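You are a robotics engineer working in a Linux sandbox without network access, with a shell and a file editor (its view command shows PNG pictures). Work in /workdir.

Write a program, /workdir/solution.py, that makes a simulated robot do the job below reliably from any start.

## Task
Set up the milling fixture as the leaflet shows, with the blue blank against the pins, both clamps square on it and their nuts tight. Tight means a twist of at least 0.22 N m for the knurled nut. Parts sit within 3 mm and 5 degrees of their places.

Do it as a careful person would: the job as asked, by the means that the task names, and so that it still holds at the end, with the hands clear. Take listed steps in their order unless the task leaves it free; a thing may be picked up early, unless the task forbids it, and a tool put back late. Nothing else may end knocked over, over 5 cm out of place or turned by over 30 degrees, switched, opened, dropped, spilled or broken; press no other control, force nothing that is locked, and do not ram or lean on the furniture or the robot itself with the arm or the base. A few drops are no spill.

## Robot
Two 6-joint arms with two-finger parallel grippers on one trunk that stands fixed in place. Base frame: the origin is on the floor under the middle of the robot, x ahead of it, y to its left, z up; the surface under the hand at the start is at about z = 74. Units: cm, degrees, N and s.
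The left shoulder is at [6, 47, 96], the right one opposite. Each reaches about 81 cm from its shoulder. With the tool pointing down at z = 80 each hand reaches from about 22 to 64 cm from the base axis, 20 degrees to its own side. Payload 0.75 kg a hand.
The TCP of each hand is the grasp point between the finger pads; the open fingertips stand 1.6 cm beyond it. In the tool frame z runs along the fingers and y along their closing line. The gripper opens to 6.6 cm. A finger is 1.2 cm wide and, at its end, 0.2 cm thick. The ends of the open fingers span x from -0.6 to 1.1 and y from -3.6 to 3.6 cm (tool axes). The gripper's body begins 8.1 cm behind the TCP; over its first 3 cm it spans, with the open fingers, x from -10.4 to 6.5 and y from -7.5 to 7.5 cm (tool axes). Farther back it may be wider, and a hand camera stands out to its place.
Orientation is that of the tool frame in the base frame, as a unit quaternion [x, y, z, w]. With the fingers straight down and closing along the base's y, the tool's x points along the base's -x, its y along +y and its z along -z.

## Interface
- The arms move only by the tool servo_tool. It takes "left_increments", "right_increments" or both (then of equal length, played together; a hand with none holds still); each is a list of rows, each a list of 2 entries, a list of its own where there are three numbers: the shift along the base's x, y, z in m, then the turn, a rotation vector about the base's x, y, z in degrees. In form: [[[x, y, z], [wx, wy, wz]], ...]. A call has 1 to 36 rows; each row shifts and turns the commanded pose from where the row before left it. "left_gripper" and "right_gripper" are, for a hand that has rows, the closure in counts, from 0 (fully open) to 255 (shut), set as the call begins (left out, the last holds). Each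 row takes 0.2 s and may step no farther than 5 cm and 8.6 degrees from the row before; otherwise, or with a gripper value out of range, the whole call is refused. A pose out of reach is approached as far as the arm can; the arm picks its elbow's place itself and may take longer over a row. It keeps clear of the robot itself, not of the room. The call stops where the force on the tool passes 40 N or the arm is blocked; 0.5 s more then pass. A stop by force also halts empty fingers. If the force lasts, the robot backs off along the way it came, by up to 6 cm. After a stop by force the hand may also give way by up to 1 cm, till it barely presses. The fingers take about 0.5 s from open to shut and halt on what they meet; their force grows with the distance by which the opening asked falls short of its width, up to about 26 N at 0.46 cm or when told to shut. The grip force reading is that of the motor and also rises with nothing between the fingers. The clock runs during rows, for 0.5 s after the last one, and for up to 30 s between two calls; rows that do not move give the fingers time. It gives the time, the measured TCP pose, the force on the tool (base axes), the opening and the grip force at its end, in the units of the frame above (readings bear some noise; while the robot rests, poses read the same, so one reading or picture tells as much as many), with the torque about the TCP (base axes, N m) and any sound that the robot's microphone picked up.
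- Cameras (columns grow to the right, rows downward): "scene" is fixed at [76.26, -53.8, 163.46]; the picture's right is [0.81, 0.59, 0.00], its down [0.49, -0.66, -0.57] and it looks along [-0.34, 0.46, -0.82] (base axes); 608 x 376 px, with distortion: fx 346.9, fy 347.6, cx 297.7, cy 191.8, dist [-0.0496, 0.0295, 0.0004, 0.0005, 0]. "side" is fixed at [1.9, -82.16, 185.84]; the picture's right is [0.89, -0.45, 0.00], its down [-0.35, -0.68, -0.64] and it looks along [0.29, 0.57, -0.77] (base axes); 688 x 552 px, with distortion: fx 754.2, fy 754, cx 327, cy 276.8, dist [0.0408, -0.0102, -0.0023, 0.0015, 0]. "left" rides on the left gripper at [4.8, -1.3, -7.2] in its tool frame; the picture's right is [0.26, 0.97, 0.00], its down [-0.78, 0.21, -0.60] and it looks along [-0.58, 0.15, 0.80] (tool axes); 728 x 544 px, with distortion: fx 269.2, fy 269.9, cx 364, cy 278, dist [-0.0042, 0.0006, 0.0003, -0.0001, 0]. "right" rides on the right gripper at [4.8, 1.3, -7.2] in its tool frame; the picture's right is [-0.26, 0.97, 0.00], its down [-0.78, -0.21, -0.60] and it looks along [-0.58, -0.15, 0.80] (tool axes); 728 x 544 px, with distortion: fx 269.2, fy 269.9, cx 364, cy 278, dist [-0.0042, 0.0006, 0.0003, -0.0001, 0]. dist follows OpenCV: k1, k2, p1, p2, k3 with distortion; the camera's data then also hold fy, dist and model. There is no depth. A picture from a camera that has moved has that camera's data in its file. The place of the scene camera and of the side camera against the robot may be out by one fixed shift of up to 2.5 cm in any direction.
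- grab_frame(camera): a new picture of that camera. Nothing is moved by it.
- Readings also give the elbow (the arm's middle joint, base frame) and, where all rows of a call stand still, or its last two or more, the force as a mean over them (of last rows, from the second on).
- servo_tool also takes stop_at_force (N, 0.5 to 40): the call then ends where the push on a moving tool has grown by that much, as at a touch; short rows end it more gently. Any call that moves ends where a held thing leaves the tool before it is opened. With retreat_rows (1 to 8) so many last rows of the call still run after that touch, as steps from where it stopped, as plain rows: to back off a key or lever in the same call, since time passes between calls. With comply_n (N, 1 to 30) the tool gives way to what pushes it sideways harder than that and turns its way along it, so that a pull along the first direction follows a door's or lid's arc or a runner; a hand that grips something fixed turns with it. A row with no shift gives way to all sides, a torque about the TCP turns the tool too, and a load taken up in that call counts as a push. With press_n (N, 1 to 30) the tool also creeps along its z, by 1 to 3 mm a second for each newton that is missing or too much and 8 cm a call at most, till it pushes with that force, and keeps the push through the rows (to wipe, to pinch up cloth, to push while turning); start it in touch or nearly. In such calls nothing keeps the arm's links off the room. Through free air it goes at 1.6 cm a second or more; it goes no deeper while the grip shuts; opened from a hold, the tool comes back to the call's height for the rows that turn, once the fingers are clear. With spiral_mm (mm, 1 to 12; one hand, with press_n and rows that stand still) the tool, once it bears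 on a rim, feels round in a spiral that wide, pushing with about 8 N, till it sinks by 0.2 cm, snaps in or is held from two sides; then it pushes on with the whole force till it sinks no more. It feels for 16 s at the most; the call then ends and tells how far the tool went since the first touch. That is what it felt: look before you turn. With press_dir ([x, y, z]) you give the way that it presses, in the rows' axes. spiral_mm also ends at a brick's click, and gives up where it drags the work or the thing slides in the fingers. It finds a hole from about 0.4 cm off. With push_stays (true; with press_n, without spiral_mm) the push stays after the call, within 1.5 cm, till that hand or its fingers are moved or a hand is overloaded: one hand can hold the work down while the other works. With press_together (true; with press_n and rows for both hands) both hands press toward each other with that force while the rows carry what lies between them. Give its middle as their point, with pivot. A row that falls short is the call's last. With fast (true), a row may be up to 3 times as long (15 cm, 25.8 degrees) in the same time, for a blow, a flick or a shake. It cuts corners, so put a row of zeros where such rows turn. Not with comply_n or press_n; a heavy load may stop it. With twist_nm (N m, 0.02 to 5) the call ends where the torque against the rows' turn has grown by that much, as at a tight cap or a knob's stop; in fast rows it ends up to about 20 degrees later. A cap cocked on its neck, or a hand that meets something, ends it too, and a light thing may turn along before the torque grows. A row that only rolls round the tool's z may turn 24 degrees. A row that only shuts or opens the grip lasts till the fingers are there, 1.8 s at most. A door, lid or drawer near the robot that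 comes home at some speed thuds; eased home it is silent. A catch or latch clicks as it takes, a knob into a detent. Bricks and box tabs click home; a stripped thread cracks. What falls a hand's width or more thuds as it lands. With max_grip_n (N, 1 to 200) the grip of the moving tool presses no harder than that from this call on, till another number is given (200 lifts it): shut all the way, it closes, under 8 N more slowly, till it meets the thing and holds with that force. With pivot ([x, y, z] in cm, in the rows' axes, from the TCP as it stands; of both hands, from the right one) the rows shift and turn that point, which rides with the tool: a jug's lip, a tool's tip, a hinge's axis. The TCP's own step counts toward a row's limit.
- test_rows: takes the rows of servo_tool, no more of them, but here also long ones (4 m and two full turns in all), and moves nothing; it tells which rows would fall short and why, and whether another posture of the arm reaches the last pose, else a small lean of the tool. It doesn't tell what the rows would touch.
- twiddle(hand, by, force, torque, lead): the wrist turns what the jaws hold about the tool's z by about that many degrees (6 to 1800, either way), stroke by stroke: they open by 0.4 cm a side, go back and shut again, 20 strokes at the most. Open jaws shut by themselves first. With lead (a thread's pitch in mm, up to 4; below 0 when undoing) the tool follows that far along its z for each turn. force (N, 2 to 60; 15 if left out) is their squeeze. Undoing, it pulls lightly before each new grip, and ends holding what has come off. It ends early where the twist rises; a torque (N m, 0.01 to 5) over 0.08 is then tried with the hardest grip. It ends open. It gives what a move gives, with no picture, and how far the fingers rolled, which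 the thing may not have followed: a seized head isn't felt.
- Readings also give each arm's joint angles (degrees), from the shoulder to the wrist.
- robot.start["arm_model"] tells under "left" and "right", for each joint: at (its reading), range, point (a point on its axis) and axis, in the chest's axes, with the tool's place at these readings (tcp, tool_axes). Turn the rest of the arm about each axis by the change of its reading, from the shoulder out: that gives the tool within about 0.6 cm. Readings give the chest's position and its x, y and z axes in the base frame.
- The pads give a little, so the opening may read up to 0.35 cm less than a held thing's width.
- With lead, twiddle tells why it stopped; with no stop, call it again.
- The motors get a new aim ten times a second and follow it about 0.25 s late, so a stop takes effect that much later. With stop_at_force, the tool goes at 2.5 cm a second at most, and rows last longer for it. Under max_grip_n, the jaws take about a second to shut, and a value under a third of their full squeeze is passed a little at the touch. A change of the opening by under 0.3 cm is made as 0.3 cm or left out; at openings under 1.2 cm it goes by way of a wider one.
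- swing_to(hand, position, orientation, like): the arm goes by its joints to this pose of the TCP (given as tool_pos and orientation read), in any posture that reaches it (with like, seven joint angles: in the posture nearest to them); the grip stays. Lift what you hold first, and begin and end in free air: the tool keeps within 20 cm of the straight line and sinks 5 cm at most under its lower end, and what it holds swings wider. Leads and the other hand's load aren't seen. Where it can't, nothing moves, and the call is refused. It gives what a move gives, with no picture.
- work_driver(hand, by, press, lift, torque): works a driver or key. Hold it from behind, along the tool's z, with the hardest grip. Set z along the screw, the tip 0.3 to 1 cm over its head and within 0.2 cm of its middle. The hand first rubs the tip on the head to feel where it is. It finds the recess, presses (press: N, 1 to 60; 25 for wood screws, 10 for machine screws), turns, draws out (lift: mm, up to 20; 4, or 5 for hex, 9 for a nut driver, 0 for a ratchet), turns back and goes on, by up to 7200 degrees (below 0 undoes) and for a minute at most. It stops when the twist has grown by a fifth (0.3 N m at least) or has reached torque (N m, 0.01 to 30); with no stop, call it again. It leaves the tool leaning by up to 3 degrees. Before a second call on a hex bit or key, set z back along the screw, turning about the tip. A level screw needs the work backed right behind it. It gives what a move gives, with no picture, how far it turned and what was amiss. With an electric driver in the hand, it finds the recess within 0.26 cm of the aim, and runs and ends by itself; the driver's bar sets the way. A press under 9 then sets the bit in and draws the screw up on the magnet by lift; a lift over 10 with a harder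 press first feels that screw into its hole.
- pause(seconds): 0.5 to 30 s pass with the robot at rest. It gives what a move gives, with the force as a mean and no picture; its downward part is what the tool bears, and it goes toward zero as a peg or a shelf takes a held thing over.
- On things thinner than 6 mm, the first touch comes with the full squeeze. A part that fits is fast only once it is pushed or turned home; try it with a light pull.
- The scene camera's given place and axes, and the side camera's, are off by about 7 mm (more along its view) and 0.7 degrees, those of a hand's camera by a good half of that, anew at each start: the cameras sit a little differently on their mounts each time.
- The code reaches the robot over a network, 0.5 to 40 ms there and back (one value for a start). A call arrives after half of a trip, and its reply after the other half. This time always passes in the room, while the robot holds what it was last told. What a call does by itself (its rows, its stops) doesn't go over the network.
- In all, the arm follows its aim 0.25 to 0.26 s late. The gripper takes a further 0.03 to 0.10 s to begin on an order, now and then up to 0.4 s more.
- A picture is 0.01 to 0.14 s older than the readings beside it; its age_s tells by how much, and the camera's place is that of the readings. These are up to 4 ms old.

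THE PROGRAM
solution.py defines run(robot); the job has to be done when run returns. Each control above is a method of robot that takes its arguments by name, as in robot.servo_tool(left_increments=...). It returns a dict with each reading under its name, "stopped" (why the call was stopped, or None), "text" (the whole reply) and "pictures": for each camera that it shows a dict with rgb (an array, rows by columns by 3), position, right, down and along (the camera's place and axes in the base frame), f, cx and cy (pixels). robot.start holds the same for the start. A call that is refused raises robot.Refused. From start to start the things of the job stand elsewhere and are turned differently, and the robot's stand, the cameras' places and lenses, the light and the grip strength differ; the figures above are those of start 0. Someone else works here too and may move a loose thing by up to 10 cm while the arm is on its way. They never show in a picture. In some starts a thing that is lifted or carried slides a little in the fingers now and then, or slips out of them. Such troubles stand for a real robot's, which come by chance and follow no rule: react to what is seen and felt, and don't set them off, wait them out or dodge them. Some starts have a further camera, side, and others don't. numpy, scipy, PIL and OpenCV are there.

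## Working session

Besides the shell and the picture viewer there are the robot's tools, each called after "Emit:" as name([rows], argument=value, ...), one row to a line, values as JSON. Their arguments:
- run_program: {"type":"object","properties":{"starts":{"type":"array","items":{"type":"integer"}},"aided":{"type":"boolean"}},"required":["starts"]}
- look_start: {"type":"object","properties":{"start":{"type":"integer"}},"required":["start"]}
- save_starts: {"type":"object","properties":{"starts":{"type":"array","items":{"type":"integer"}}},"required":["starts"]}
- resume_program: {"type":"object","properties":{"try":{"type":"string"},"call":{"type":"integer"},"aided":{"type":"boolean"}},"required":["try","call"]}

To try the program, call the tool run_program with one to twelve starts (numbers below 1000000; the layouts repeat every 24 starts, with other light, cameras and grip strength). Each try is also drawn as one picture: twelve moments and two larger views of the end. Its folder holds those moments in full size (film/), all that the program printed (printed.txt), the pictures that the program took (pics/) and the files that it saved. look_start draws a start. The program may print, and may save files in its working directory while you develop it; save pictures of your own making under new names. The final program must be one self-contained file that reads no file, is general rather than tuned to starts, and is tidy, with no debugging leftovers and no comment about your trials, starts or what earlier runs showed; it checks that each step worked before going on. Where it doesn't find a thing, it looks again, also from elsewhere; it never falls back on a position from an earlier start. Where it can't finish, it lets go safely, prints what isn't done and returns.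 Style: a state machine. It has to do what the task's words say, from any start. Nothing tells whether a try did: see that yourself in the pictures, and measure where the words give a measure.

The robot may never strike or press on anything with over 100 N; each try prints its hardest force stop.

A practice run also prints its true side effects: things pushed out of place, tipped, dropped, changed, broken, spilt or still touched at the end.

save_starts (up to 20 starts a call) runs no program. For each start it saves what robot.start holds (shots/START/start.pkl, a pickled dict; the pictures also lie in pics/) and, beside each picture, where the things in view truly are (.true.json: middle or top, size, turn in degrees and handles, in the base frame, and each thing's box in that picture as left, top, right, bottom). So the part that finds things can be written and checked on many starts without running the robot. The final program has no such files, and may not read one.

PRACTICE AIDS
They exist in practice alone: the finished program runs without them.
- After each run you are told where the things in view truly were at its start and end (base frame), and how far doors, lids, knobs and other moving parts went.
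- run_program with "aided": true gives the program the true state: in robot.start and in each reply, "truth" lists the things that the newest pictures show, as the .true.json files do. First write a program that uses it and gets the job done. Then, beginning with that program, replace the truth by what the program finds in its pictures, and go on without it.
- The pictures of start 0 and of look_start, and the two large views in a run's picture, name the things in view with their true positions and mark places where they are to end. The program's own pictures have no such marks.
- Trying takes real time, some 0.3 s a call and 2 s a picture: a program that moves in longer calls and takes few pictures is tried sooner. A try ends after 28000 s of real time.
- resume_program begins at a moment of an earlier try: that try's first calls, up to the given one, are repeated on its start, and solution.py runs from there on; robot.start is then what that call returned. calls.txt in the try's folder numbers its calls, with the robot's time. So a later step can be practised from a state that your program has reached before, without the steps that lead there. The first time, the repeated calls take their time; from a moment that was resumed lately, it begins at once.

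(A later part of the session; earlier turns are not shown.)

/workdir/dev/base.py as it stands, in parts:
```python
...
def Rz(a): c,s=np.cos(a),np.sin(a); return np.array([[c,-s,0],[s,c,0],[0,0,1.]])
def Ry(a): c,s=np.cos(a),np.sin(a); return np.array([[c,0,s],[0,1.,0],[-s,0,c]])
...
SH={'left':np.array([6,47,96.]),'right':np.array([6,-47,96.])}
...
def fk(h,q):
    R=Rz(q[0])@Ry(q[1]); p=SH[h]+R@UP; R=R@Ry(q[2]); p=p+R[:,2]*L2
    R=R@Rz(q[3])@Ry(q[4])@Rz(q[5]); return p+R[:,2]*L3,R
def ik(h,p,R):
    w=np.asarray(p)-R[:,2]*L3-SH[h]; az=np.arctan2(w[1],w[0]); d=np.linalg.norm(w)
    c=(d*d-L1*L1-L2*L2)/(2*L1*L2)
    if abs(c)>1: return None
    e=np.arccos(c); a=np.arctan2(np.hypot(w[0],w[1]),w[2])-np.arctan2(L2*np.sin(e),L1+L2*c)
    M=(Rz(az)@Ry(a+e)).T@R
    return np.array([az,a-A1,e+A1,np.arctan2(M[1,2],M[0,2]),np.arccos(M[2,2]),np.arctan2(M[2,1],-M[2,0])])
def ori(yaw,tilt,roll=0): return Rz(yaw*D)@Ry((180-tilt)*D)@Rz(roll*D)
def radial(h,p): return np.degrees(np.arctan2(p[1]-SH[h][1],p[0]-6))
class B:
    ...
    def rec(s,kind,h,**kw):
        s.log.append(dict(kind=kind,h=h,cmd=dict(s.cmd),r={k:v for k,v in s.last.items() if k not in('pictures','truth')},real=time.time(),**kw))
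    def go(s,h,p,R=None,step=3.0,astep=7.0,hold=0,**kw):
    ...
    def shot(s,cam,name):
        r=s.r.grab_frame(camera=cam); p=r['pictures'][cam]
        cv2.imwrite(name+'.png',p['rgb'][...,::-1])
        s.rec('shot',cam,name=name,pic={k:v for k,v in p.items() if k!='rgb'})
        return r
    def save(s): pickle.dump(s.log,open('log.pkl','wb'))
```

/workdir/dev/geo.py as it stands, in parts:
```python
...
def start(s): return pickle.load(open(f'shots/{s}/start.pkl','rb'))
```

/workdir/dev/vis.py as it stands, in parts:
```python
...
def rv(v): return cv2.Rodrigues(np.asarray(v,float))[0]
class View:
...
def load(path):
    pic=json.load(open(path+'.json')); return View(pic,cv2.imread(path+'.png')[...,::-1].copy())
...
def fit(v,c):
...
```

View /workdir/dev/m.png

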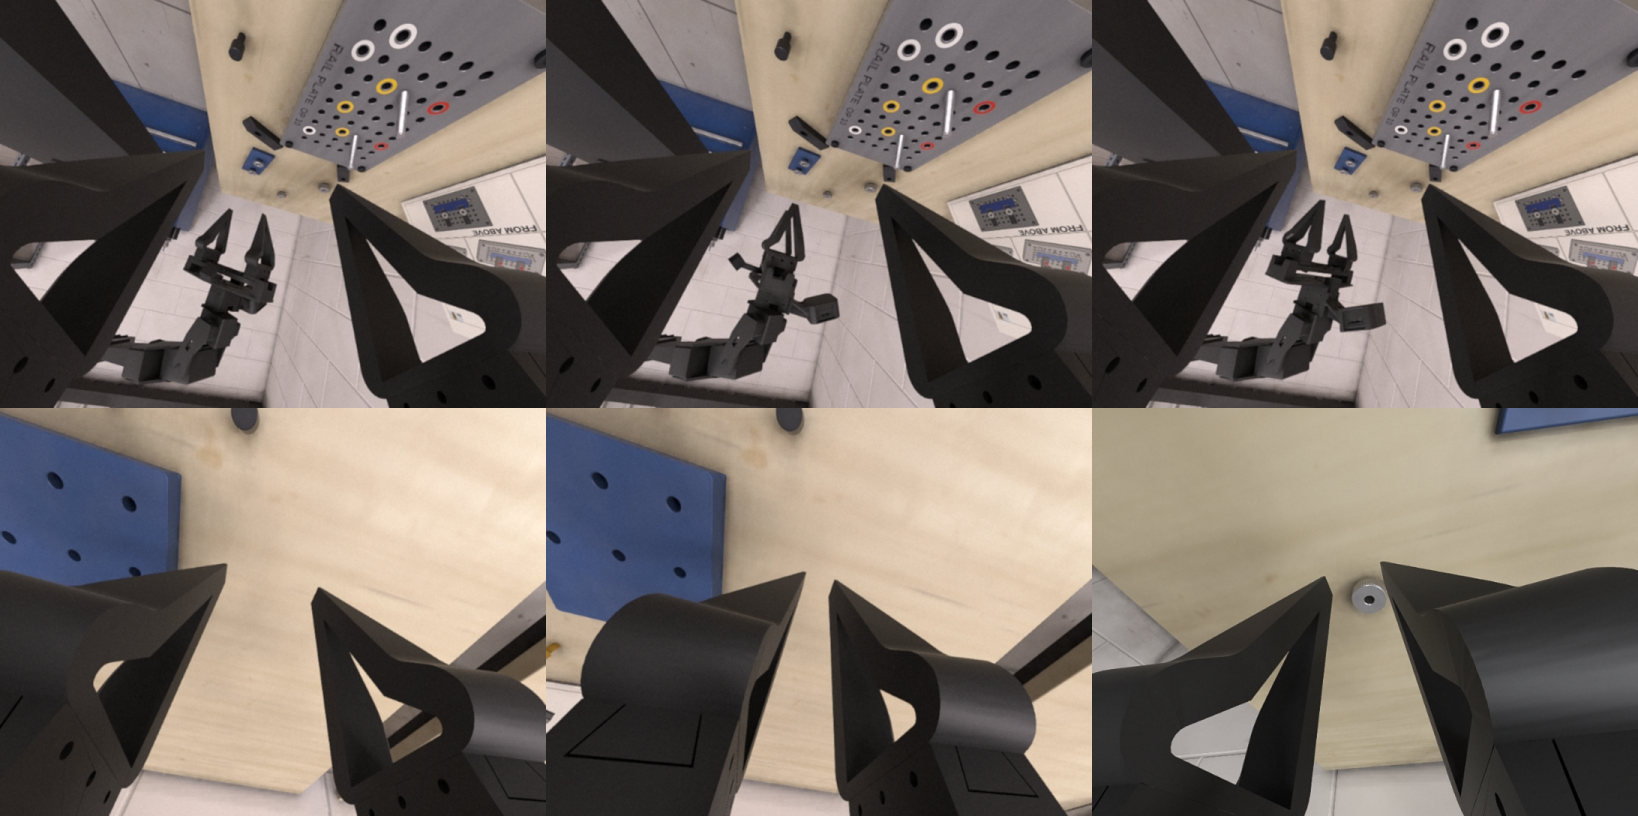

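```bash
cd /workdir; cat >> dev/base.py <<'E'
def jac(h,q):
    p,R=fk(h,q); J=np.zeros((6,6))
    for j in range(6):
        d=np.zeros(6); d[j]=1e-6; p2,R2=fk(h,q+d); J[:3,j]=(p2-p)/1e-6; J[3:,j]=Rot.from_matrix(R2@R.T).as_rotvec()/1e-6
    return J
def qread(r,h): return ik(h,np.array(r[h+'_tool_pos']),Rot.from_quat(r[h+'_orientation']).as_matrix())
def tau(r,h):
    J=jac(h,qread(r,h)); return -(J[:3].T@np.array(r[h+'_force'])/100+J[3:].T@np.array(r[h+'_ft_torque']))
E
cat > dev/t6.py <<'E'
import sys; sys.path.insert(0,'dev')
from vis import *; from base import *; from geo import start
np.set_printoptions(precision=2,suppress=True,linewidth=200)
for s in (7,4):
  log=pickle.load(open(f'runs/006_start{s}/log.pkl','rb')); st=start(s)
  for h in ('left','right'):
    E=[e for e in log if e['kind']=='go' and e['h']==h]
    q=np.array([qread(e['r'],h) for e in E])/D; T=np.array([tau(e['r'],h) for e in E])
    def er(x): return np.array([ik(h,e['cmd'][h][0]+x[:3],e['cmd'][h][1]@rv(x[3:6]*D)) for e in E])/D-q
    def f(x): return ((er(x)*x[6:12]-T)/np.array([.3,.3,.2,.1,.1,.03])).ravel()
    R=least_squares(f,np.r_[np.zeros(6),5,5,3,1,1,.2],loss='soft_l1'); x=R.x
    R0=Rot.from_quat(st[h+'_orientation']).as_matrix()
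    print(s,h,'dp',x[:3],'dR',x[3:6],'toDOWN',Rot.from_matrix(R0.T@ori(0,0)).as_rotvec(degrees=True),'K Nm/deg',x[6:],'res',(er(x)*x[6:12]-T).std(0))
    e=er(x); dq=np.diff(q,axis=0); e=e[1:]
    print('   ',' | '.join('%.2f±%.2f %.2f±%.2f'%(e[dq[:,j]>1,j].mean(),e[dq[:,j]>1,j].std(),e[dq[:,j]<-1,j].mean(),e[dq[:,j]<-1,j].std()) for j in range(6)))
    if s==7 and h=='left':
        for i in range(0,len(E),7): print(i,e[i],T[i+1],dq[i].round(0))
E
python3 dev/t6.py
```

```text
7 left dp [-0.44 -0.23  0.59] dR [ 1.06 -1.    0.46] toDOWN [ 0.8 -0.8 -0. ] K Nm/deg [ 0.02  0.1   1.18 -0.02 -0.27  0.06] res [0.27 0.59 1.34 0.13 0.84 0.04]
    -0.28±0.18 -0.74±0.18 | -0.87±1.02 -1.94±0.46 | 0.88±1.25 -0.23±1.52 | 0.37±0.46 -0.33±0.47 | -0.51±0.86 -0.83±0.71 | 0.43±0.34 -0.51±0.52
0 [-0.42 -0.91 -0.04  0.1  -0.83 -0.32] [-0.05 -0.32 -1.85 -0.01 -1.35 -0.04] [-23.  43. -45.   0.   2. -22.]
7 [-0.33 -0.72 -0.59  0.55 -0.61  0.32] [-0.6  -0.42 -1.67  0.02 -1.36  0.06] [ 6.  5. -6. 13. -6. 20.]
14 [-0.73 -3.13  1.78  0.07 -1.28 -0.33] [ 0.22 -0.07  1.21  0.1   1.42 -0.06] [ -1.  -5.   7.   9.   2. -15.]
21 [-0.2  -1.41 -0.82  0.11 -0.58  0.3 ] [ 0.12 -1.24 -0.61  0.12  0.14  0.04] [ 2. -0. -1.  4.  5.  5.]
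28 [-0.89 -0.18  0.56  0.87 -0.83 -1.51] [ 0.71  0.54  0.55 -0.06  0.25 -0.1 ] [-3.  1.  3. -5. -5. -5.]
35 [-0.49 -0.97  0.86 -0.66 -0.99 -0.31] [ 0.35  0.65  0.39  0.07 -0.03 -0.07] [-2.  1.  1. -4. -4. -5.]
42 [-0.39 -1.86 -0.94  0.15  0.16  0.27] [-0.15 -1.24 -0.49 -0.    0.23  0.04] [ 3. -1. -2.  5.  5.  5.]
49 [-0.11 -0.37 -0.63 -0.19 -0.38  0.35] [ 0.27 -0.36 -1.66  0.06 -1.04  0.03] [ 0.  0. -0.  0.  0.  0.]
56 [-0.14 -0.85 -0.12 -0.2  -0.4   0.36] [-0.17 -0.03 -0.69 -0.05 -0.53  0.07] [-0.  0. -0.  0.  0. -0.]
63 [-0.78 -2.01  0.55 -0.19 -0.54 -0.17] [ 0.14 -0.21  1.72  0.01  1.34 -0.07] [-0. -0.  0. -0. -0. -0.]
70 [-0.48 -1.29 -0.61 -0.13 -0.21  0.1 ] [ 0.42 -0.5  -0.62  0.14 -0.2   0.03] [ 0.  0. -0. -0.  0.  0.]
77 [-0.15 -1.96  0.29 -0.05 -0.39  0.26] [ 0.35 -0.38  1.18  0.16  1.02  0.06] [ 0. -0.  0.  0. -0.  0.]
84 [-0.83 -0.86 -0.74 -0.02 -0.21 -0.28] [-0.33 -0.49 -1.21 -0.23 -0.67 -0.07] [-0.  0. -0. -0.  0. -0.]
91 [-0.89 -0.29 -0.98 -0.06 -0.08 -0.33] [-0.22 -0.42 -1.7  -0.14 -1.05 -0.04] [-0.  0. -0.  0.  0. -0.]
98 [-0.38 -1.45 -0.11 -0.   -0.25  0.16] [-0.17  0.29  0.75 -0.09  0.48  0.02] [ 0.  0. -0. -0.  0.  0.]
105 [-0.35 -1.55 -0.32 -0.09 -0.35  0.32] [-0.02 -0.56  0.2   0.02  0.39  0.06] [-0. -0.  0. -0. -0.  0.]
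112 [-0.38 -0.88  0.19 -0.05 -0.4   0.19] [ 0.24  0.94  0.61  0.14 -0.01  0.03] [0. 0. 0. 0. 0. 0.]
119 [-0.45 -0.99 -0.45 -0.05 -0.26  0.11] [ 0.01 -0.49 -1.48 -0.01 -0.87  0.03] [-0. -0.  0.  0.  0. -0.]
126 [ 0.02 -1.9   0.57 -0.38 -0.28  0.36] [ 0.07 -0.01  1.04 -0.03  0.66 -0.05] [-0. -0.  0. -0.  0. -0.]
7 right dp [-0.36  0.17  1.14] dR [-1.44 -0.96 -0.1 ] toDOWN [-1.03 -0.8   0.46] K Nm/deg [ 0.09  0.08  1.83 -0.   -0.92  0.07] res [0.26 0.68 0.89 0.13 0.87 0.05]
    0.58±0.19 0.12±0.23 | -0.93±0.31 -2.12±0.32 | 0.34±0.43 -0.58±0.55 | 0.34±0.73 -0.03±0.71 | 0.12±0.36 -0.33±0.34 | 0.59±0.66 -0.39±0.81
4 left dp [-0.17 -0.21  0.51] dR [ 0.91 -0.84  0.33] toDOWN [ 0.8  -0.8  -0.23] K Nm/deg [-0.04  0.15  2.24  0.   -0.6   0.06] res [0.3  0.56 0.67 0.13 0.74 0.05]
    -0.15±0.16 -0.46±0.13 | -0.58±0.23 -1.82±0.30 | 0.34±0.28 -0.44±0.28 | 0.47±0.72 -0.41±0.82 | -0.20±0.30 -0.53±0.33 | 0.51±0.81 -0.15±0.85
4 right dp [-0.3   0.07  1.01] dR [-1.43 -0.61 -0.21] toDOWN [-1.15 -0.69  0.34] K Nm/deg [ 0.13  0.11  2.14  0.01 -1.    0.07] res [0.27 0.57 0.69 0.12 0.76 0.04]
    0.42±0.13 0.06±0.17 | -0.71±0.16 -2.02±0.30 | 0.35±0.26 -0.46±0.34 | 0.36±0.35 -0.33±0.34 | 0.03±0.28 -0.35±0.24 | 0.29±0.31 -0.29±0.44
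```

```bash
cd /workdir; cat >> dev/base.py <<'E'
def rowsof(ps): return [[list((b[0]-a[0])/100),list(Rot.from_matrix(b[1]@a[1].T).as_rotvec(degrees=True))] for a,b in zip(ps,ps[1:])]
def path(b,h,qs,tag,**kw):
    ps=[b.cmd[h]]+[fk(h,q) for q in qs]
    b.last=b.r.servo_tool(**{h+'_increments':rowsof(ps)},**kw); b.cmd[h]=ps[-1]; b.rec(tag,h,kw=kw); return qread(b.last,h)
def swing(b,h,p,R):
    b.last=b.r.swing_to(hand=h,position=list(map(float,p)),orientation=list(Rot.from_matrix(R).as_quat())); b.cmd[h]=(np.array(p,float),R); b.rec('swing',h)
E
cat dev/base.py > solution.py; cat >> solution.py <<'E'
def run(robot):
    b=B(robot); t0=time.time(); rng=np.random.default_rng(3)
    c=robot.start['pictures']['scene']['position']
    b.go('right',[30,-35,100],ori(0,0)); h='left'
    db=np.array([.3,.7,.5,.4,.25,.4])*D
    if c[1]<0:
        p=np.array([48,6,89.]); R=ori(radial(h,p),30); swing(b,h,p,R); print(b.last['text'][-300:])
        q0=ik(h,p,R)
        for j in range(6):
            q=q0.copy(); path(b,h,[q],'reset')
            for s in [4,2,1,.5,.5,-4,-4,-2,-1,-.5,-.5,-.5,-.5,4]:
                q[j]+=s*db[j]*.5; path(b,h,[q],f'step{j}')
        for k in range(10):
            q=ik(h,p+rng.uniform(-1.5,1.5,3),R); path(b,h,[q],'direct')
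            n=(8,14)[k%2]
            path(b,h,[q+db*(-1)**i*a for i,a in enumerate(np.linspace(2.2,.6,n))]+[q],f'dither{n}')
            b.last=robot.pause(seconds=1.0); b.rec('pause',h)
    else:
        p=np.array([40,8,90.]); R=ori(radial(h,p),0); swing(b,h,p,R)
        b.go(h,[44,8,85],ori(-45,10),grip=255,hold=2); b.shot(h,'press0')
        for z in (80,79,78.5,78,77.5,77,76.5,76,75.5,77,78,80,82):
            b.go(h,[44,8,z]); print(z,b.last['left_tool_pos'],b.last['left_force'],b.last['stopped'])
            if z in (80,75.5): b.shot(h,f'press{z}')
        b.go(h,[44,8,75],step=.5,stop_at_force=4); print(b.last['text'][:600],b.last['left_tool_pos'])
        for d in (0,1,1,1,-1,-1):
            b.go(h,b.cmd[h][0]+[0,0,d]); print(d,b.last['left_tool_pos'],b.last['left_force'])
        b.last=robot.servo_tool(left_increments=[[[0,0,0],[0,0,0]]]*8,press_n=3,press_dir=[0,0,-1]); print(b.last['text'][:600],b.last['left_tool_pos'],b.last['left_force'])
        for d in (0,1,1,1):
            b.go(h,b.cmd[h][0]+[0,0,d]); print(d,b.last['left_tool_pos'],b.last['left_force'])
    b.save(); print('real',time.time()-t0,'sim',b.last['time'])
E
```

```text
(no output)
```

Emit:
run_program(starts=[7,4])

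```text
start 7: the program crashed; ended at 73 s after 94 calls; force stops 0; side effects: none; picture: runs/007_start7/film.png
truly, at the start (base frame, cm): rest button middle [34.2, 1.2, 75.3], turned 64.0 degrees; rest button middle [37.6, 38.0, 75.3], turned -153.0 degrees; rest button middle [35.1, 25.9, 75.3], turned 141.0 degrees; locating pin middle [37.5, 29.8, 75.8], turned -72.0 degrees; locating pin middle [33.7, 18.9, 75.8], turned 48.0 degrees; locating pin middle [33.2, 7.3, 75.8], turned 144.0 degrees; heel post middle [35.4, 33.3, 75.9], turned 55.0 degrees; heel post middle [64.7, 14.9, 75.9], turned 84.0 degrees; blued blank middle [70.4, -31.4, 74.6], turned -20.0 degrees; strap clamp middle [57.2, -17.9, 74.6], turned 31.0 degrees; thick washer middle [39.8, -23.1, 75.9], turned -98.0 degrees; strap clamp middle [39.1, -13.6, 74.6], turned -122.0 degrees; thick washer middle [39.0, -29.0, 75.9], turned -98.0 degrees; knurled nut middle [49.9, -42.1, 74.8], turned 52.0 degrees; knurled nut middle [57.3, -26.8, 74.8], turned -63.0 degrees; washer board middle [39.4, -26.1, 75.0], turned -98.0 degrees
truly, at the end (base frame, cm): rest button middle [34.2, 1.2, 75.3], turned 64.0 degrees; rest button middle [37.6, 38.0, 75.3], turned -153.0 degrees; rest button middle [35.1, 25.9, 75.3], turned 141.0 degrees; locating pin middle [37.5, 29.8, 75.8], turned -72.0 degrees; locating pin middle [33.7, 18.9, 75.8], turned 48.0 degrees; locating pin middle [33.2, 7.3, 75.8], turned 144.0 degrees; heel post middle [35.4, 33.3, 75.9], turned 55.0 degrees; heel post middle [64.7, 14.9, 75.9], turned 84.0 degrees; blued blank middle [70.4, -31.4, 74.6], turned -20.0 degrees; strap clamp middle [57.2, -17.9, 74.6], turned 31.0 degrees; thick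 washer middle [39.8, -23.1, 75.9], turned -98.0 degrees; strap clamp middle [39.1, -13.6, 74.6], turned -122.0 degrees; thick washer middle [39.0, -29.0, 75.9], turned -98.0 degrees; knurled nut middle [49.9, -42.1, 74.8], turned 52.0 degrees; knurled nut middle [57.3, -26.8, 74.8], turned -63.0 degrees; pin stand middle [49.0, 27.0, 75.1], turned -90.0 degrees
orce: [4.1, 2.0, 1.9]
right_ft_torque: [-0.05, 0.01, -0.05]
right_width: 6.6
right_gripper_force: 0.0
right_joint angles: [26.7, -16.3, 0.0, 117.7, 0.5, 78.8, 26.7]
right_elbow: [3.6, -48.18, 126.51]
chest position: [-0.01, -0.0, 95.99]
chest axes: [[1.0, 0.0, 0.0], [0.0, 1.0, 0.0], [0.0, 0.0, 1.0]]
Traceback (most recent call last):
  File "solution.py", line 82, in run
    path(b,h,[q+db*(-1)**i*a for i,a in enumerate(np.linspace(2.2,.6,n))]+[q],f'dither{n}')
    ~~~~^^^^^^^^^^^^^^^^^^^^^^^^^^^^^^^^^^^^^^^^^^^^^^^^^^^^^^^^^^^^^^^^^^^^^^^^^^^^^^^^^^^
  File "solution.py", line 64, in path
    b.last=b.r.servo_tool(**{h+'_increments':rowsof(ps)},**kw); b.cmd[h]=ps[-1]; b.rec(tag,h,kw=kw); return qread(b.last,h)
           ~~~~~~~~~~~~~~^^^^^^^^^^^^^^^^^^^^^^^^^^^^^^^^^^^^^
Refused: row 2 steps farther than a row can; nothing moved

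start 4: the program ran to its end; ended at 28 s after 32 calls; force stops 1, the hardest at 41 N; side effects: none; picture: runs/007_start4/film.png
truly, at the start (base frame, cm): rest button middle [42.7, 40.0, 75.3], turned -101.0 degrees; rest button middle [64.8, 27.5, 75.3], turned 104.0 degrees; rest button middle [38.6, 36.8, 75.3], turned 110.0 degrees; locating pin middle [38.7, 28.8, 74.7], turned 84.0 degrees; locating pin middle [41.9, 16.0, 75.8], turned 126.0 degrees; locating pin middle [57.2, 17.2, 75.8], turned -119.0 degrees; heel post middle [33.9, 29.8, 75.9], turned -85.0 degrees; heel post middle [38.5, -0.6, 75.9], turned 49.0 degrees; blued blank middle [64.0, -19.1, 74.6], turned 74.0 degrees; strap clamp middle [44.7, -16.9, 74.6], turned 72.0 degrees; thick washer middle [38.5, -26.5, 75.9], turned -120.0 degrees; strap clamp middle [54.3, -25.9, 74.6], turned -179.0 degrees; thick washer middle [35.6, -31.8, 75.9], turned -120.0 degrees; knurled nut middle [45.9, -35.9, 74.8], turned -150.0 degrees; knurled nut middle [56.4, -37.3, 74.8], turned -152.0 degrees; pin stand middle [49.0, 27.0, 75.1], turned -90.0 degrees
truly, at the end (base frame, cm): rest button middle [42.7, 40.0, 75.3], turned -101.0 degrees; rest button middle [64.8, 27.5, 75.3], turned 104.0 degrees; rest button middle [38.6, 36.8, 75.3], turned 110.0 degrees; locating pin middle [38.7, 28.8, 74.7], turned 84.0 degrees; locating pin middle [41.9, 16.0, 75.8], turned 126.0 degrees; locating pin middle [57.2, 17.2, 75.8], turned -119.0 degrees; heel post middle [33.9, 29.8, 75.9], turned -85.0 degrees; heel post middle [38.5, -0.6, 75.9], turned 49.0 degrees; blued blank middle [64.0, -19.1, 74.6], turned 74.0 degrees; strap clamp middle [44.7, -16.9, 74.6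], turned 72.0 degrees; thick washer middle [38.5, -26.5, 75.9], turned -120.0 degrees; strap clamp middle [54.3, -25.9, 74.6], turned -179.0 degrees; thick washer middle [35.6, -31.8, 75.9], turned -120.0 degrees; knurled nut middle [45.9, -35.9, 74.8], turned -150.0 degrees; knurled nut middle [56.4, -37.3, 74.8], turned -152.0 degrees; pin stand middle [49.0, 27.0, 75.1], turned -90.0 degrees
 78.26] [-15.4, 15.6, 33.3] None
stopped stopped in row 1 (left hand): the force on the tool passed its limit at 41 N (the readings are from after the stop); the commanded pose is now the measured one
76 [43.78, 8.27, 78.34] [1.3, -0.2, -0.3] stopped in row 1 (left hand): the force on the tool passed its limit at 41 N (the readings are from after the stop); the commanded pose is now the measured one
75.5 [43.83, 8.22, 78.3] [-2.9, 3.7, 4.0] None
77 [43.62, 8.45, 78.3] [3.7, -3.0, -1.8] None
78 [43.45, 8.6, 79.06] [1.1, -0.6, -2.8] None
80 [43.45, 8.6, 81.14] [0.0, 0.3, -3.0] None
82 [43.53, 8.56, 83.09] [0.5, -0.2, -2.1] None
stopped stopped in row 14 (left hand): the force on the tool changed by as much as was asked; the commanded pose now lies on the row's line, as far along as the tool got
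time: 18.8
left_tool_pos: [44.02, 8.0, 78.3]
left_orientation: [0.382, 0.92, -0.034, 0.081]
left_force: [0.9, 0.2, 2.3]
left_ft_torque: [-0.01, -0.01, 0.02]
left_width: 0.0
left_gripper_force: 0.1
left_joint angles: [45.8, 44.2, 0.0, 76.6, -0.1, 49.2, 0.7]
left_elbow: [23.6, 28.9, 113.31]
right_tool_pos: [29.76, -34.82, 100.64]
right_orientation: [-0.002, 1.0, 0.005, -0.002]
right_force: [0.0, 0.0, -0.3]
right_ft_torque: [0.03, -0.03, -0.02]
right_width: 6.6
right_gripper_force: 0.1
right_joint angles: [26.7, -16.4, 0.0, 117.6, 0.6, 78.7, 26.3]
right_elbow: [3.51, -48.21, 126.49]
left joints a [44.02, 8.0, 78.3]
0 [44.01, 8.0, 78.3] [0.3, 0.7, 0.9]
1 [43.76, 8.24, 78.33] [2.9, -1.8, -1.4]
1 [43.65, 8.36, 79.13] [-0.1, -1.0, -3.4]
1 [43.65, 8.35, 80.03] [-0.5, -1.1, -2.3]
-1 [43.89, 8.13, 80.1] [0.7, -0.9, -0.6]
-1 [44.16, 7.83, 80.09] [0.2, -0.6, 2.5]
time: 25.2
left_tool_pos: [44.15, 7.85, 78.34]
left_orientation: [0.382, 0.919, -0.036, 0.088]
left_force: [-2.3, 1.8, 9.3]
left_mean force: [-0.06, 0.11, 2.67]
left_ft_torque: [0.15, 0.17, -0.03]
left_width: 0.0
left_gripper_force: 0.0
left_joint angles: [45.8, 44.2, 0.0, 76.7, -0.1, 48.3, 0.7]
left_elbow: [23.6, 28.9, 113.4]
right_tool_pos: [29.77, -34.83, 100.61]
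right_orientation: [-0.002, 1.0, 0.005, -0.002]
right_force: [0.1, -0.8, -0.8]
right_mean force: [0.17, 0.01, 0.0]
right_ft_torque: [0.02, -0.02, 0.01]
right_width: 6.6
right_gripper_force: 0.0
right_joint angles: [26.7, -16.4, 0.0 [44.15, 7.85, 78.34] [-2.3, 1.8, 9.3]
0 [44.15, 7.85, 78.33] [-1.3, 2.6, 10.6]
1 [44.14, 7.86, 78.35] [3.7, -4.0, 2.7]
1 [43.81, 8.19, 78.32] [2.8, -4.2, -3.2]
1 [43.63, 8.36, 78.95] [0.4, -0.3, -3.0]
real 49.392982006073 sim 28.2
```

```bash
cd /workdir; head -8 runs/007_start4/printed.txt | cut -c1-150; grep -v '^right_\|^left_\|^chest' runs/007_start4/printed.txt | tail -22 | head -8 | cut -c1-200
python3 - <<'E'
import sys; sys.path.insert(0,'dev')
from vis import *; from base import *
np.set_printoptions(precision=2,suppress=True,linewidth=200)
log=pickle.load(open('runs/007_start4/log.pkl','rb'))
for e in log:
    if e['kind']=='shot':
        v=View(e['pic'],cv2.imread(f"runs/007_start4/{e['name']}.png")[...,::-1].copy())
        if fit(v,(50.4,.3)) is not None: print(e['name'],len(v.idx),v.t-v.t0,Rot.from_matrix(v.R@v.R0.T).as_rotvec(degrees=True))
    elif e['h']=='left' and e['r']['time']<12: print(e['kind'],e['cmd']['left'][0],(ik('left',*e['cmd']['left'])-qread(e['r'],'left'))/D)
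E
python3 - <<'E'
s=open('/workdir/solution.py').read()
s=s.replace("np.linspace(2.2,.6,n))]+[q],f'dither{n}')","np.linspace(1.5,.5,n))]+[q],f'dither{n}',fast=True)")
s=s.replace("def run(robot):\n    b=B(robot);","def run(robot):\n    b=B(robot)\n    try: run2(robot,b)\n    finally: b.save()\ndef run2(robot,b):\n   ")
s=s.replace("; print(b.last['text'][-300:])","")
open('/workdir/solution.py','w').write(s)
E
```

```text
80 [43.53, 8.09, 79.44] [1.2, 0.0, 1.3] None
79 [43.57, 8.18, 78.37] [-1.6, -0.4, 1.2] None
78.5 [43.61, 8.14, 78.3] [-3.6, 2.1, 8.8] None
78 [43.63, 8.13, 78.29] [-4.4, 5.2, 16.0] None
77.5 [43.63, 8.13, 78.28] [-10.9, 10.7, 22.8] None
77 [43.64, 8.13, 78.27] [-14.3, 13.6, 27.4] None
76.5 [43.65, 8.12, 78.26] [-15.4, 15.6, 33.3] None
stopped stopped in row 1 (left hand): the force on the tool passed its limit at 41 N (the readings are from after the stop); the commanded pose is now
stopped stopped in row 1 (left hand): the force on the tool passed its limit at 41 N (the readings are from after the stop); the commanded pose is now the measured one
76 [43.78, 8.27, 78.34] [1.3, -0.2, -0.3] stopped in row 1 (left hand): the force on the tool passed its limit at 41 N (the readings are from after the stop); the commanded pose is now the measured on
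75.5 [43.83, 8.22, 78.3] [-2.9, 3.7, 4.0] None
77 [43.62, 8.45, 78.3] [3.7, -3.0, -1.8] None
78 [43.45, 8.6, 79.06] [1.1, -0.6, -2.8] None
80 [43.45, 8.6, 81.14] [0.0, 0.3, -3.0] None
82 [43.53, 8.56, 83.09] [0.5, -0.2, -2.1] None
stopped stopped in row 14 (left hand): the force on the tool changed by as much as was asked; the commanded pose now lies on the row's line, as far along as the tool got
swing [40.  8. 90.] [-0.16 -0.39 -1.14  0.05  0.05  0.59]
go [44.  8. 85.] [ 0.22 -0.3  -0.64  0.11  0.29 -0.14]
go [44.  8. 80.] [ 0.24 -0.28 -0.59  0.18  0.11 -0.17]
go [44.  8. 79.] [ 0.15 -0.45 -0.39  0.17 -0.17 -0.16]
go [44.   8.  78.5] [ 0.16 -0.04 -0.24  0.11 -0.61 -0.11]
go [44.  8. 78.] [ 0.13  0.52 -0.29  0.2  -0.98 -0.19]
go [44.   8.  77.5] [ 0.13  1.05 -0.24  0.2  -1.56 -0.19]
go [44.  8. 77.] [ 0.12  1.57 -0.19  0.2  -2.13 -0.2 ]
go [44.   8.  76.5] [ 0.12  2.09 -0.12  0.2  -2.71 -0.21]
go [44.  8. 76.] [-0.04  2.8  -0.24  0.03 -3.25 -0.11]
```

Emit:
run_program(starts=[7])

```text
start 7: the program ran to its end; ended at 124 s after 122 calls; force stops 0; side effects: none; picture: runs/008_start7/film.png
truly, at the start (base frame, cm): rest button middle [34.2, 1.2, 75.3], turned 64.0 degrees; rest button middle [37.6, 38.0, 75.3], turned -153.0 degrees; rest button middle [35.1, 25.9, 75.3], turned 141.0 degrees; locating pin middle [37.5, 29.8, 75.8], turned -72.0 degrees; locating pin middle [33.7, 18.9, 75.8], turned 48.0 degrees; locating pin middle [33.2, 7.3, 75.8], turned 144.0 degrees; heel post middle [35.4, 33.3, 75.9], turned 55.0 degrees; heel post middle [64.7, 14.9, 75.9], turned 84.0 degrees; blued blank middle [70.4, -31.4, 74.6], turned -20.0 degrees; strap clamp middle [57.2, -17.9, 74.6], turned 31.0 degrees; thick washer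 middle [39.8, -23.1, 75.9], turned -98.0 degrees; strap clamp middle [39.1, -13.6, 74.6], turned -122.0 degrees; thick washer middle [39.0, -29.0, 75.9], turned -98.0 degrees; knurled nut middle [49.9, -42.1, 74.8], turned 52.0 degrees; knurled nut middle [57.3, -26.8, 74.8], turned -63.0 degrees; washer board middle [39.4, -26.1, 75.0], turned -98.0 degrees
truly, at the end (base frame, cm): rest button middle [34.2, 1.2, 75.3], turned 64.0 degrees; rest button middle [37.6, 38.0, 75.3], turned -153.0 degrees; rest button middle [35.1, 25.9, 75.3], turned 141.0 degrees; locating pin middle [37.5, 29.8, 75.8], turned -72.0 degrees; locating pin middle [33.7, 18.9, 75.8], turned 48.0 degrees; locating pin middle [33.2, 7.3, 75.8], turned 144.0 degrees; heel post middle [35.4, 33.3, 75.9], turned 55.0 degrees; heel post middle [64.7, 14.9, 75.9], turned 84.0 degrees; blued blank middle [70.4, -31.4, 74.6], turned -20.0 degrees; strap clamp middle [57.2, -17.9, 74.6], turned 31.0 degrees; thick washer middle [39.8, -23.1, 75.9], turned -98.0 degrees; strap clamp middle [39.1, -13.6, 74.6], turned -122.0 degrees; thick washer middle [39.0, -29.0, 75.9], turned -98.0 degrees; knurled nut middle [49.9, -42.1, 74.8], turned 52.0 degrees; knurled nut middle [57.3, -26.8, 74.8], turned -63.0 degrees; pin stand middle [49.0, 27.0, 75.1], turned -90.0 degrees
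real 188.52400827407837 sim 124.2
```

```bash
cd /workdir; python3 - <<'E'
import sys; sys.path.insert(0,'dev')
from vis import *; from base import *
np.set_printoptions(precision=2,suppress=True,linewidth=200)
log=pickle.load(open('runs/008_start7/log.pkl','rb')); h='left'
q0=None
for j in range(6):
    E=[e for e in log if e['kind']==f'step{j}']
    qc=np.array([ik(h,*e['cmd'][h]) for e in E])/D; q=np.array([qread(e['r'],h) for e in E])/D
    print(j,'cmd',qc[:,j]-qc[0,j]); print('  err',qc[:,j]-q[:,j], 'others',np.ptp(q,axis=0))
for e in log:
    if e['kind'][:2] in('di','pa','sw'): print(e['kind'],(ik(h,*e['cmd'][h])-qread(e['r'],h))/D,np.array(e['r']['left_tool_pos'])-e['cmd'][h][0],e['r']['time'])
E
```

```text
0 cmd [ 0.    0.3   0.45  0.53  0.6   0.   -0.6  -0.9  -1.05 -1.12 -1.2  -1.28 -1.35 -0.75]
  err [ 0.31  0.48  0.45  0.35  0.36 -0.26 -0.24 -0.24 -0.38 -0.37 -0.17 -0.24 -0.31  0.28] others [1.29 0.25 0.41 0.5  0.59 0.73]
1 cmd [ 0.    0.7   1.05  1.22  1.4   0.   -1.4  -2.1  -2.45 -2.63 -2.8  -2.97 -3.15 -1.75]
  err [-0.74 -0.59 -0.55 -0.39 -0.52 -1.86 -1.94 -1.88 -1.92 -2.05 -1.91 -1.93 -2.04 -0.62] others [0.16 3.05 0.27 0.87 0.67 0.8 ]
2 cmd [ 0.    0.5   0.75  0.88  1.    0.   -1.   -1.5  -1.75 -1.88 -2.   -2.12 -2.25 -1.25]
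  err [-0.27 -0.18  0.03 -0.35 -0.58 -1.22 -1.07 -1.27 -0.85 -0.93 -1.05 -1.11 -1.17 -0.37] others [0.09 0.23 2.66 0.6  0.74 0.64]
3 cmd [ 0.   0.4  0.6  0.7  0.8  0.  -0.8 -1.2 -1.4 -1.5 -1.6 -1.7 -1.8 -1. ]
  err [ 0.07  0.19  0.06  0.13  0.23 -0.38 -0.44  0.18 -0.26 -0.23 -0.02 -0.11 -0.1   0.23] others [0.08 0.14 0.26 2.27 0.65 0.4 ]
4 cmd [ 0.    0.25  0.38  0.44  0.5   0.   -0.5  -0.75 -0.87 -0.94 -1.   -1.06 -1.13 -0.62]
  err [ 0.12 -0.15  0.11  0.21  0.1  -0.58 -0.55 -0.36 -0.34 -0.41 -0.47 -0.06 -0.04  0.24] others [0.08 0.11 0.22 0.76 1.67 0.49]
5 cmd [ 0.   0.4  0.6  0.7  0.8  0.  -0.8 -1.2 -1.4 -1.5 -1.6 -1.7 -1.8 -1. ]
  err [-0.36  0.2   0.37  0.28  0.37  0.05  0.03 -0.36 -0.56 -0.45 -0.51 -0.62 -0.34 -0.1 ] others [0.06 0.06 0.15 0.6  0.62 1.89]
swing [ 0.33 -0.42 -0.22  0.05 -0.39  0.32] [-0.45 -0.05 -0.64] 4.3
direct [-0.48 -1.88 -0.29  0.52 -0.04 -0.68] [-0.01  0.55 -2.1 ] 72.6
dither8 [-0.31 -1.56 -0.84 -0.01  0.08 -0.01] [-0.2   0.65 -2.11] 75.0
pause [-0.31 -1.52 -0.88  0.09  0.23 -0.08] [-0.19  0.62 -2.07] 76.5
direct [ 0.35 -0.26 -1.4  -0.24  0.15  0.57] [-0.71  0.28 -1.15] 77.2
dither14 [-0.1  -0.81 -0.76 -0.3   0.09  0.17] [-0.22  0.45 -1.32] 80.8
pause [-0.09 -0.85 -0.69 -0.31  0.06  0.18] [-0.21  0.43 -1.32] 82.3
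direct [-0.17 -2.09 -0.2  -0.31  0.29  0.15] [-0.03  0.37 -2.24] 83.0
dither8 [-0.11 -1.58 -0.22  0.18 -0.16  0.01] [-0.2   0.31 -1.8 ] 85.4
pause [-0.12 -1.57 -0.24  0.22 -0.17 -0.13] [-0.21  0.31 -1.8 ] 86.9
direct [-0.41 -2.44  0.44  0.34 -0.39 -0.46] [ 0.08  0.41 -2.25] 87.7
dither14 [-0.22 -1.5  -0.64 -0.1  -0.19  0.13] [-0.25  0.6  -1.95] 91.2
pause [-0.21 -1.48 -0.6  -0.1  -0.24  0.14] [-0.25  0.59 -1.92] 92.7
direct [ 0.37 -1.52 -0.95 -0.4  -0.08  0.68] [-0.71  0.29 -2.16] 93.5
dither8 [ 0.16 -1.35 -0.61 -0.1  -0.05  0.07] [-0.45  0.25 -1.77] 95.9
pause [ 0.18 -1.37 -0.51 -0.06 -0.26  0.11] [-0.48  0.24 -1.76] 97.5
direct [ 0.34 -0.09 -1.75 -0.11  0.25  0.21] [-0.81  0.32 -1.21] 98.2
dither14 [ 0.24 -0.79 -0.65  0.02 -0.26  0.03] [-0.54  0.16 -1.3 ] 101.8
pause [ 0.23 -0.81 -0.59  0.04 -0.29  0.01] [-0.52  0.16 -1.29] 103.3
direct [-0.35 -0.58  0.42  0.19 -0.59 -0.34] [ 0.19  0.27 -0.43] 104.0
dither8 [-0.03 -1.2  -0.21 -0.37 -0.44  0.33] [-0.24  0.38 -1.45] 106.4
pause [-0.02 -1.17 -0.29 -0.38 -0.39  0.34] [-0.26  0.39 -1.46] 107.9
direct [ 0.63 -0.77 -0.98 -0.54 -0.27  0.97] [-0.87  0.09 -1.49] 108.7
dither14 [ 0.19 -0.96 -0.99  0.19 -0.1   0.07] [-0.65  0.29 -1.66] 112.3
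pause [ 0.17 -0.97 -0.93  0.2  -0.15  0.05] [-0.63  0.29 -1.64] 113.8
direct [ 0.11 -1.87 -0.47  0.23  0.03 -0.15] [-0.48  0.22 -2.22] 114.6
dither8 [ 0.04 -1.05 -1.3   0.18  0.27 -0.24] [-0.59  0.44 -1.87] 116.9
pause [ 0.04 -1.03 -1.28  0.18  0.24 -0.24] [-0.59  0.44 -1.85] 118.4
direct [-0.1  -0.03 -2.05  0.37  0.55 -0.4 ] [-0.59  0.61 -1.29] 119.2
dither14 [-0.04 -0.86 -0.88  0.26  0.31 -0.27] [-0.33  0.3  -1.43] 122.7
pause [-0.04 -0.88 -0.82  0.26  0.27 -0.27] [-0.32  0.29 -1.42] 124.2
```

```bash
cd /workdir; cat > dev/t7.py <<'E'
import sys; sys.path.insert(0,'dev')
from vis import *; import base; from base import *
np.set_printoptions(precision=2,suppress=True,linewidth=200)
def qj(r,h): sg=-1 if h=='left' else 1; return np.array(r[h+'_joint angles'])[[0,1,3,4,5,6]]*[sg,1,1,sg,1,sg]*D
def fk2(h,q,x):
    R=Rz(q[0])@Ry(q[1]); e=SH[h]+R@[x[0],0,x[1]]; R=R@Ry(q[2]); p=e+R[:,2]*x[2]
    R=R@Rz(q[3])@Ry(q[4])@Rz(q[5]); return p+R@x[3:6],R,e
log=pickle.load(open('runs/006_start7/log.pkl','rb'))+pickle.load(open('runs/006_start4/log.pkl','rb'))
for h in ('left','right'):
    E=[e['r'] for e in log if e['h']==h and e['kind']=='go']
    f=lambda x:np.concatenate([np.r_[fk2(h,qj(r,h),x)[0]-r[h+'_tool_pos'],fk2(h,qj(r,h),x)[2]-r[h+'_elbow']] for r in E])
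    R=least_squares(f,[6,30,30,0,0,20]); print(R.x.round(3).tolist(),R.fun.reshape(-1,6).std(0).round(3).tolist())
X=R.x*[1,1,1,0,0,1]
def qls(r,h):
    q0=qj(r,h); Rr=Rot.from_quat(r[h+'_orientation']).as_matrix()
    def f(q):
        p,R,e=fk2(h,q,X); return np.r_[(q-q0)/D/.03,(p-r[h+'_tool_pos'])/.01,(e-r[h+'_elbow'])/.02,Rot.from_matrix(R@Rr.T).as_rotvec(degrees=True)/.04]
    R=least_squares(f,q0); res.append(R.fun); return R.x
res=[]
log=pickle.load(open('runs/008_start7/log.pkl','rb')); h='left'
for j in range(6):
    E=[e for e in log if e['kind']==f'step{j}']
    qc=np.array([ik(h,*e['cmd'][h]) for e in E])/D; q=np.array([qls(e['r'],h) for e in E])/D
    print(j,'err',qc[:,j]-q[:,j], 'others',np.ptp(q,axis=0))
    if j in(0,4): print((qc-q).T)
print(np.std(res,0))
E
python3 dev/t7.py
```

```text
[5.953, 30.006, 30.0, -0.008, -0.002, 19.978] [0.025, 0.026, 0.032, 0.031, 0.034, 0.029]
[5.961, 30.009, 29.996, -0.001, -0.003, 19.98] [0.028, 0.025, 0.028, 0.035, 0.03, 0.03]
0 err [ 0.34  0.45  0.45  0.35  0.37 -0.22 -0.28 -0.23 -0.39 -0.34 -0.18 -0.23 -0.32  0.28] others [1.27 0.28 0.23 0.67 0.51 0.71]
[[ 0.34  0.45  0.45  0.35  0.37 -0.22 -0.28 -0.23 -0.39 -0.34 -0.18 -0.23 -0.32  0.28]
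 [-0.49 -0.64 -0.68 -0.65 -0.68 -0.7  -0.74 -0.73 -0.73 -0.73 -0.75 -0.77 -0.77 -0.77]
 [-0.3  -0.3  -0.28 -0.31 -0.29 -0.29 -0.41 -0.47 -0.48 -0.49 -0.51 -0.5  -0.47 -0.48]
 [-0.01 -0.21 -0.21 -0.18 -0.09 -0.56 -0.12 -0.2   0.06 -0.08 -0.27 -0.16  0.11  0.01]
 [-0.31 -0.38 -0.37 -0.37  0.11  0.1   0.1   0.13 -0.07 -0.18 -0.19 -0.18 -0.08  0.01]
 [ 0.08  0.02 -0.01  0.    0.    0.42  0.3   0.31  0.08  0.09  0.33  0.22  0.   -0.3 ]]
1 err [-0.7  -0.56 -0.48 -0.36 -0.48 -1.88 -1.91 -1.87 -1.87 -2.02 -1.88 -1.89 -2.03 -0.62] others [0.17 3.01 0.2  0.83 0.68 0.68]
2 err [-0.28 -0.18  0.05 -0.31 -0.57 -1.18 -1.08 -1.22 -0.87 -0.95 -1.09 -1.2  -1.07 -0.36] others [0.1  0.21 2.75 0.36 0.65 0.41]
3 err [-0.01  0.09  0.11  0.11  0.21 -0.48 -0.51  0.12 -0.07 -0.19 -0.09 -0.2  -0.09  0.12] others [0.05 0.09 0.17 2.3  0.51 0.42]
4 err [ 0.02 -0.06  0.08  0.14 -0.   -0.6  -0.51 -0.45 -0.47 -0.53 -0.59 -0.24 -0.13  0.09] others [0.02 0.1  0.05 0.53 1.59 0.19]
[[ 0.01  0.01  0.02  0.01  0.01  0.    0.01  0.02  0.02  0.02  0.02  0.01  0.02  0.01]
 [-0.78 -0.8  -0.8  -0.81 -0.81 -0.83 -0.85 -0.83 -0.83 -0.83 -0.83 -0.85 -0.88 -0.88]
 [-0.4  -0.41 -0.42 -0.43 -0.45 -0.4  -0.41 -0.42 -0.43 -0.43 -0.43 -0.43 -0.42 -0.41]
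 [ 0.07 -0.12 -0.17 -0.17  0.14 -0.12 -0.1  -0.08 -0.09 -0.09 -0.09 -0.06 -0.07 -0.39]
 [ 0.02 -0.06  0.08  0.14 -0.   -0.6  -0.51 -0.45 -0.47 -0.53 -0.59 -0.24 -0.13  0.09]
 [ 0.08  0.09  0.1   0.1   0.03  0.09  0.11  0.11  0.11  0.11  0.11  0.13  0.13  0.22]]
5 err [-0.3   0.12  0.32  0.2   0.3  -0.09  0.01 -0.39 -0.59 -0.52 -0.49 -0.59 -0.48 -0.09] others [0.03 0.04 0.11 0.48 0.57 1.82]
[0.89 0.93 0.77 0.59 0.55 0.53 0.64 0.47 0.37 1.78 1.25 1.17 0.84 0.86 0.9 ]
```

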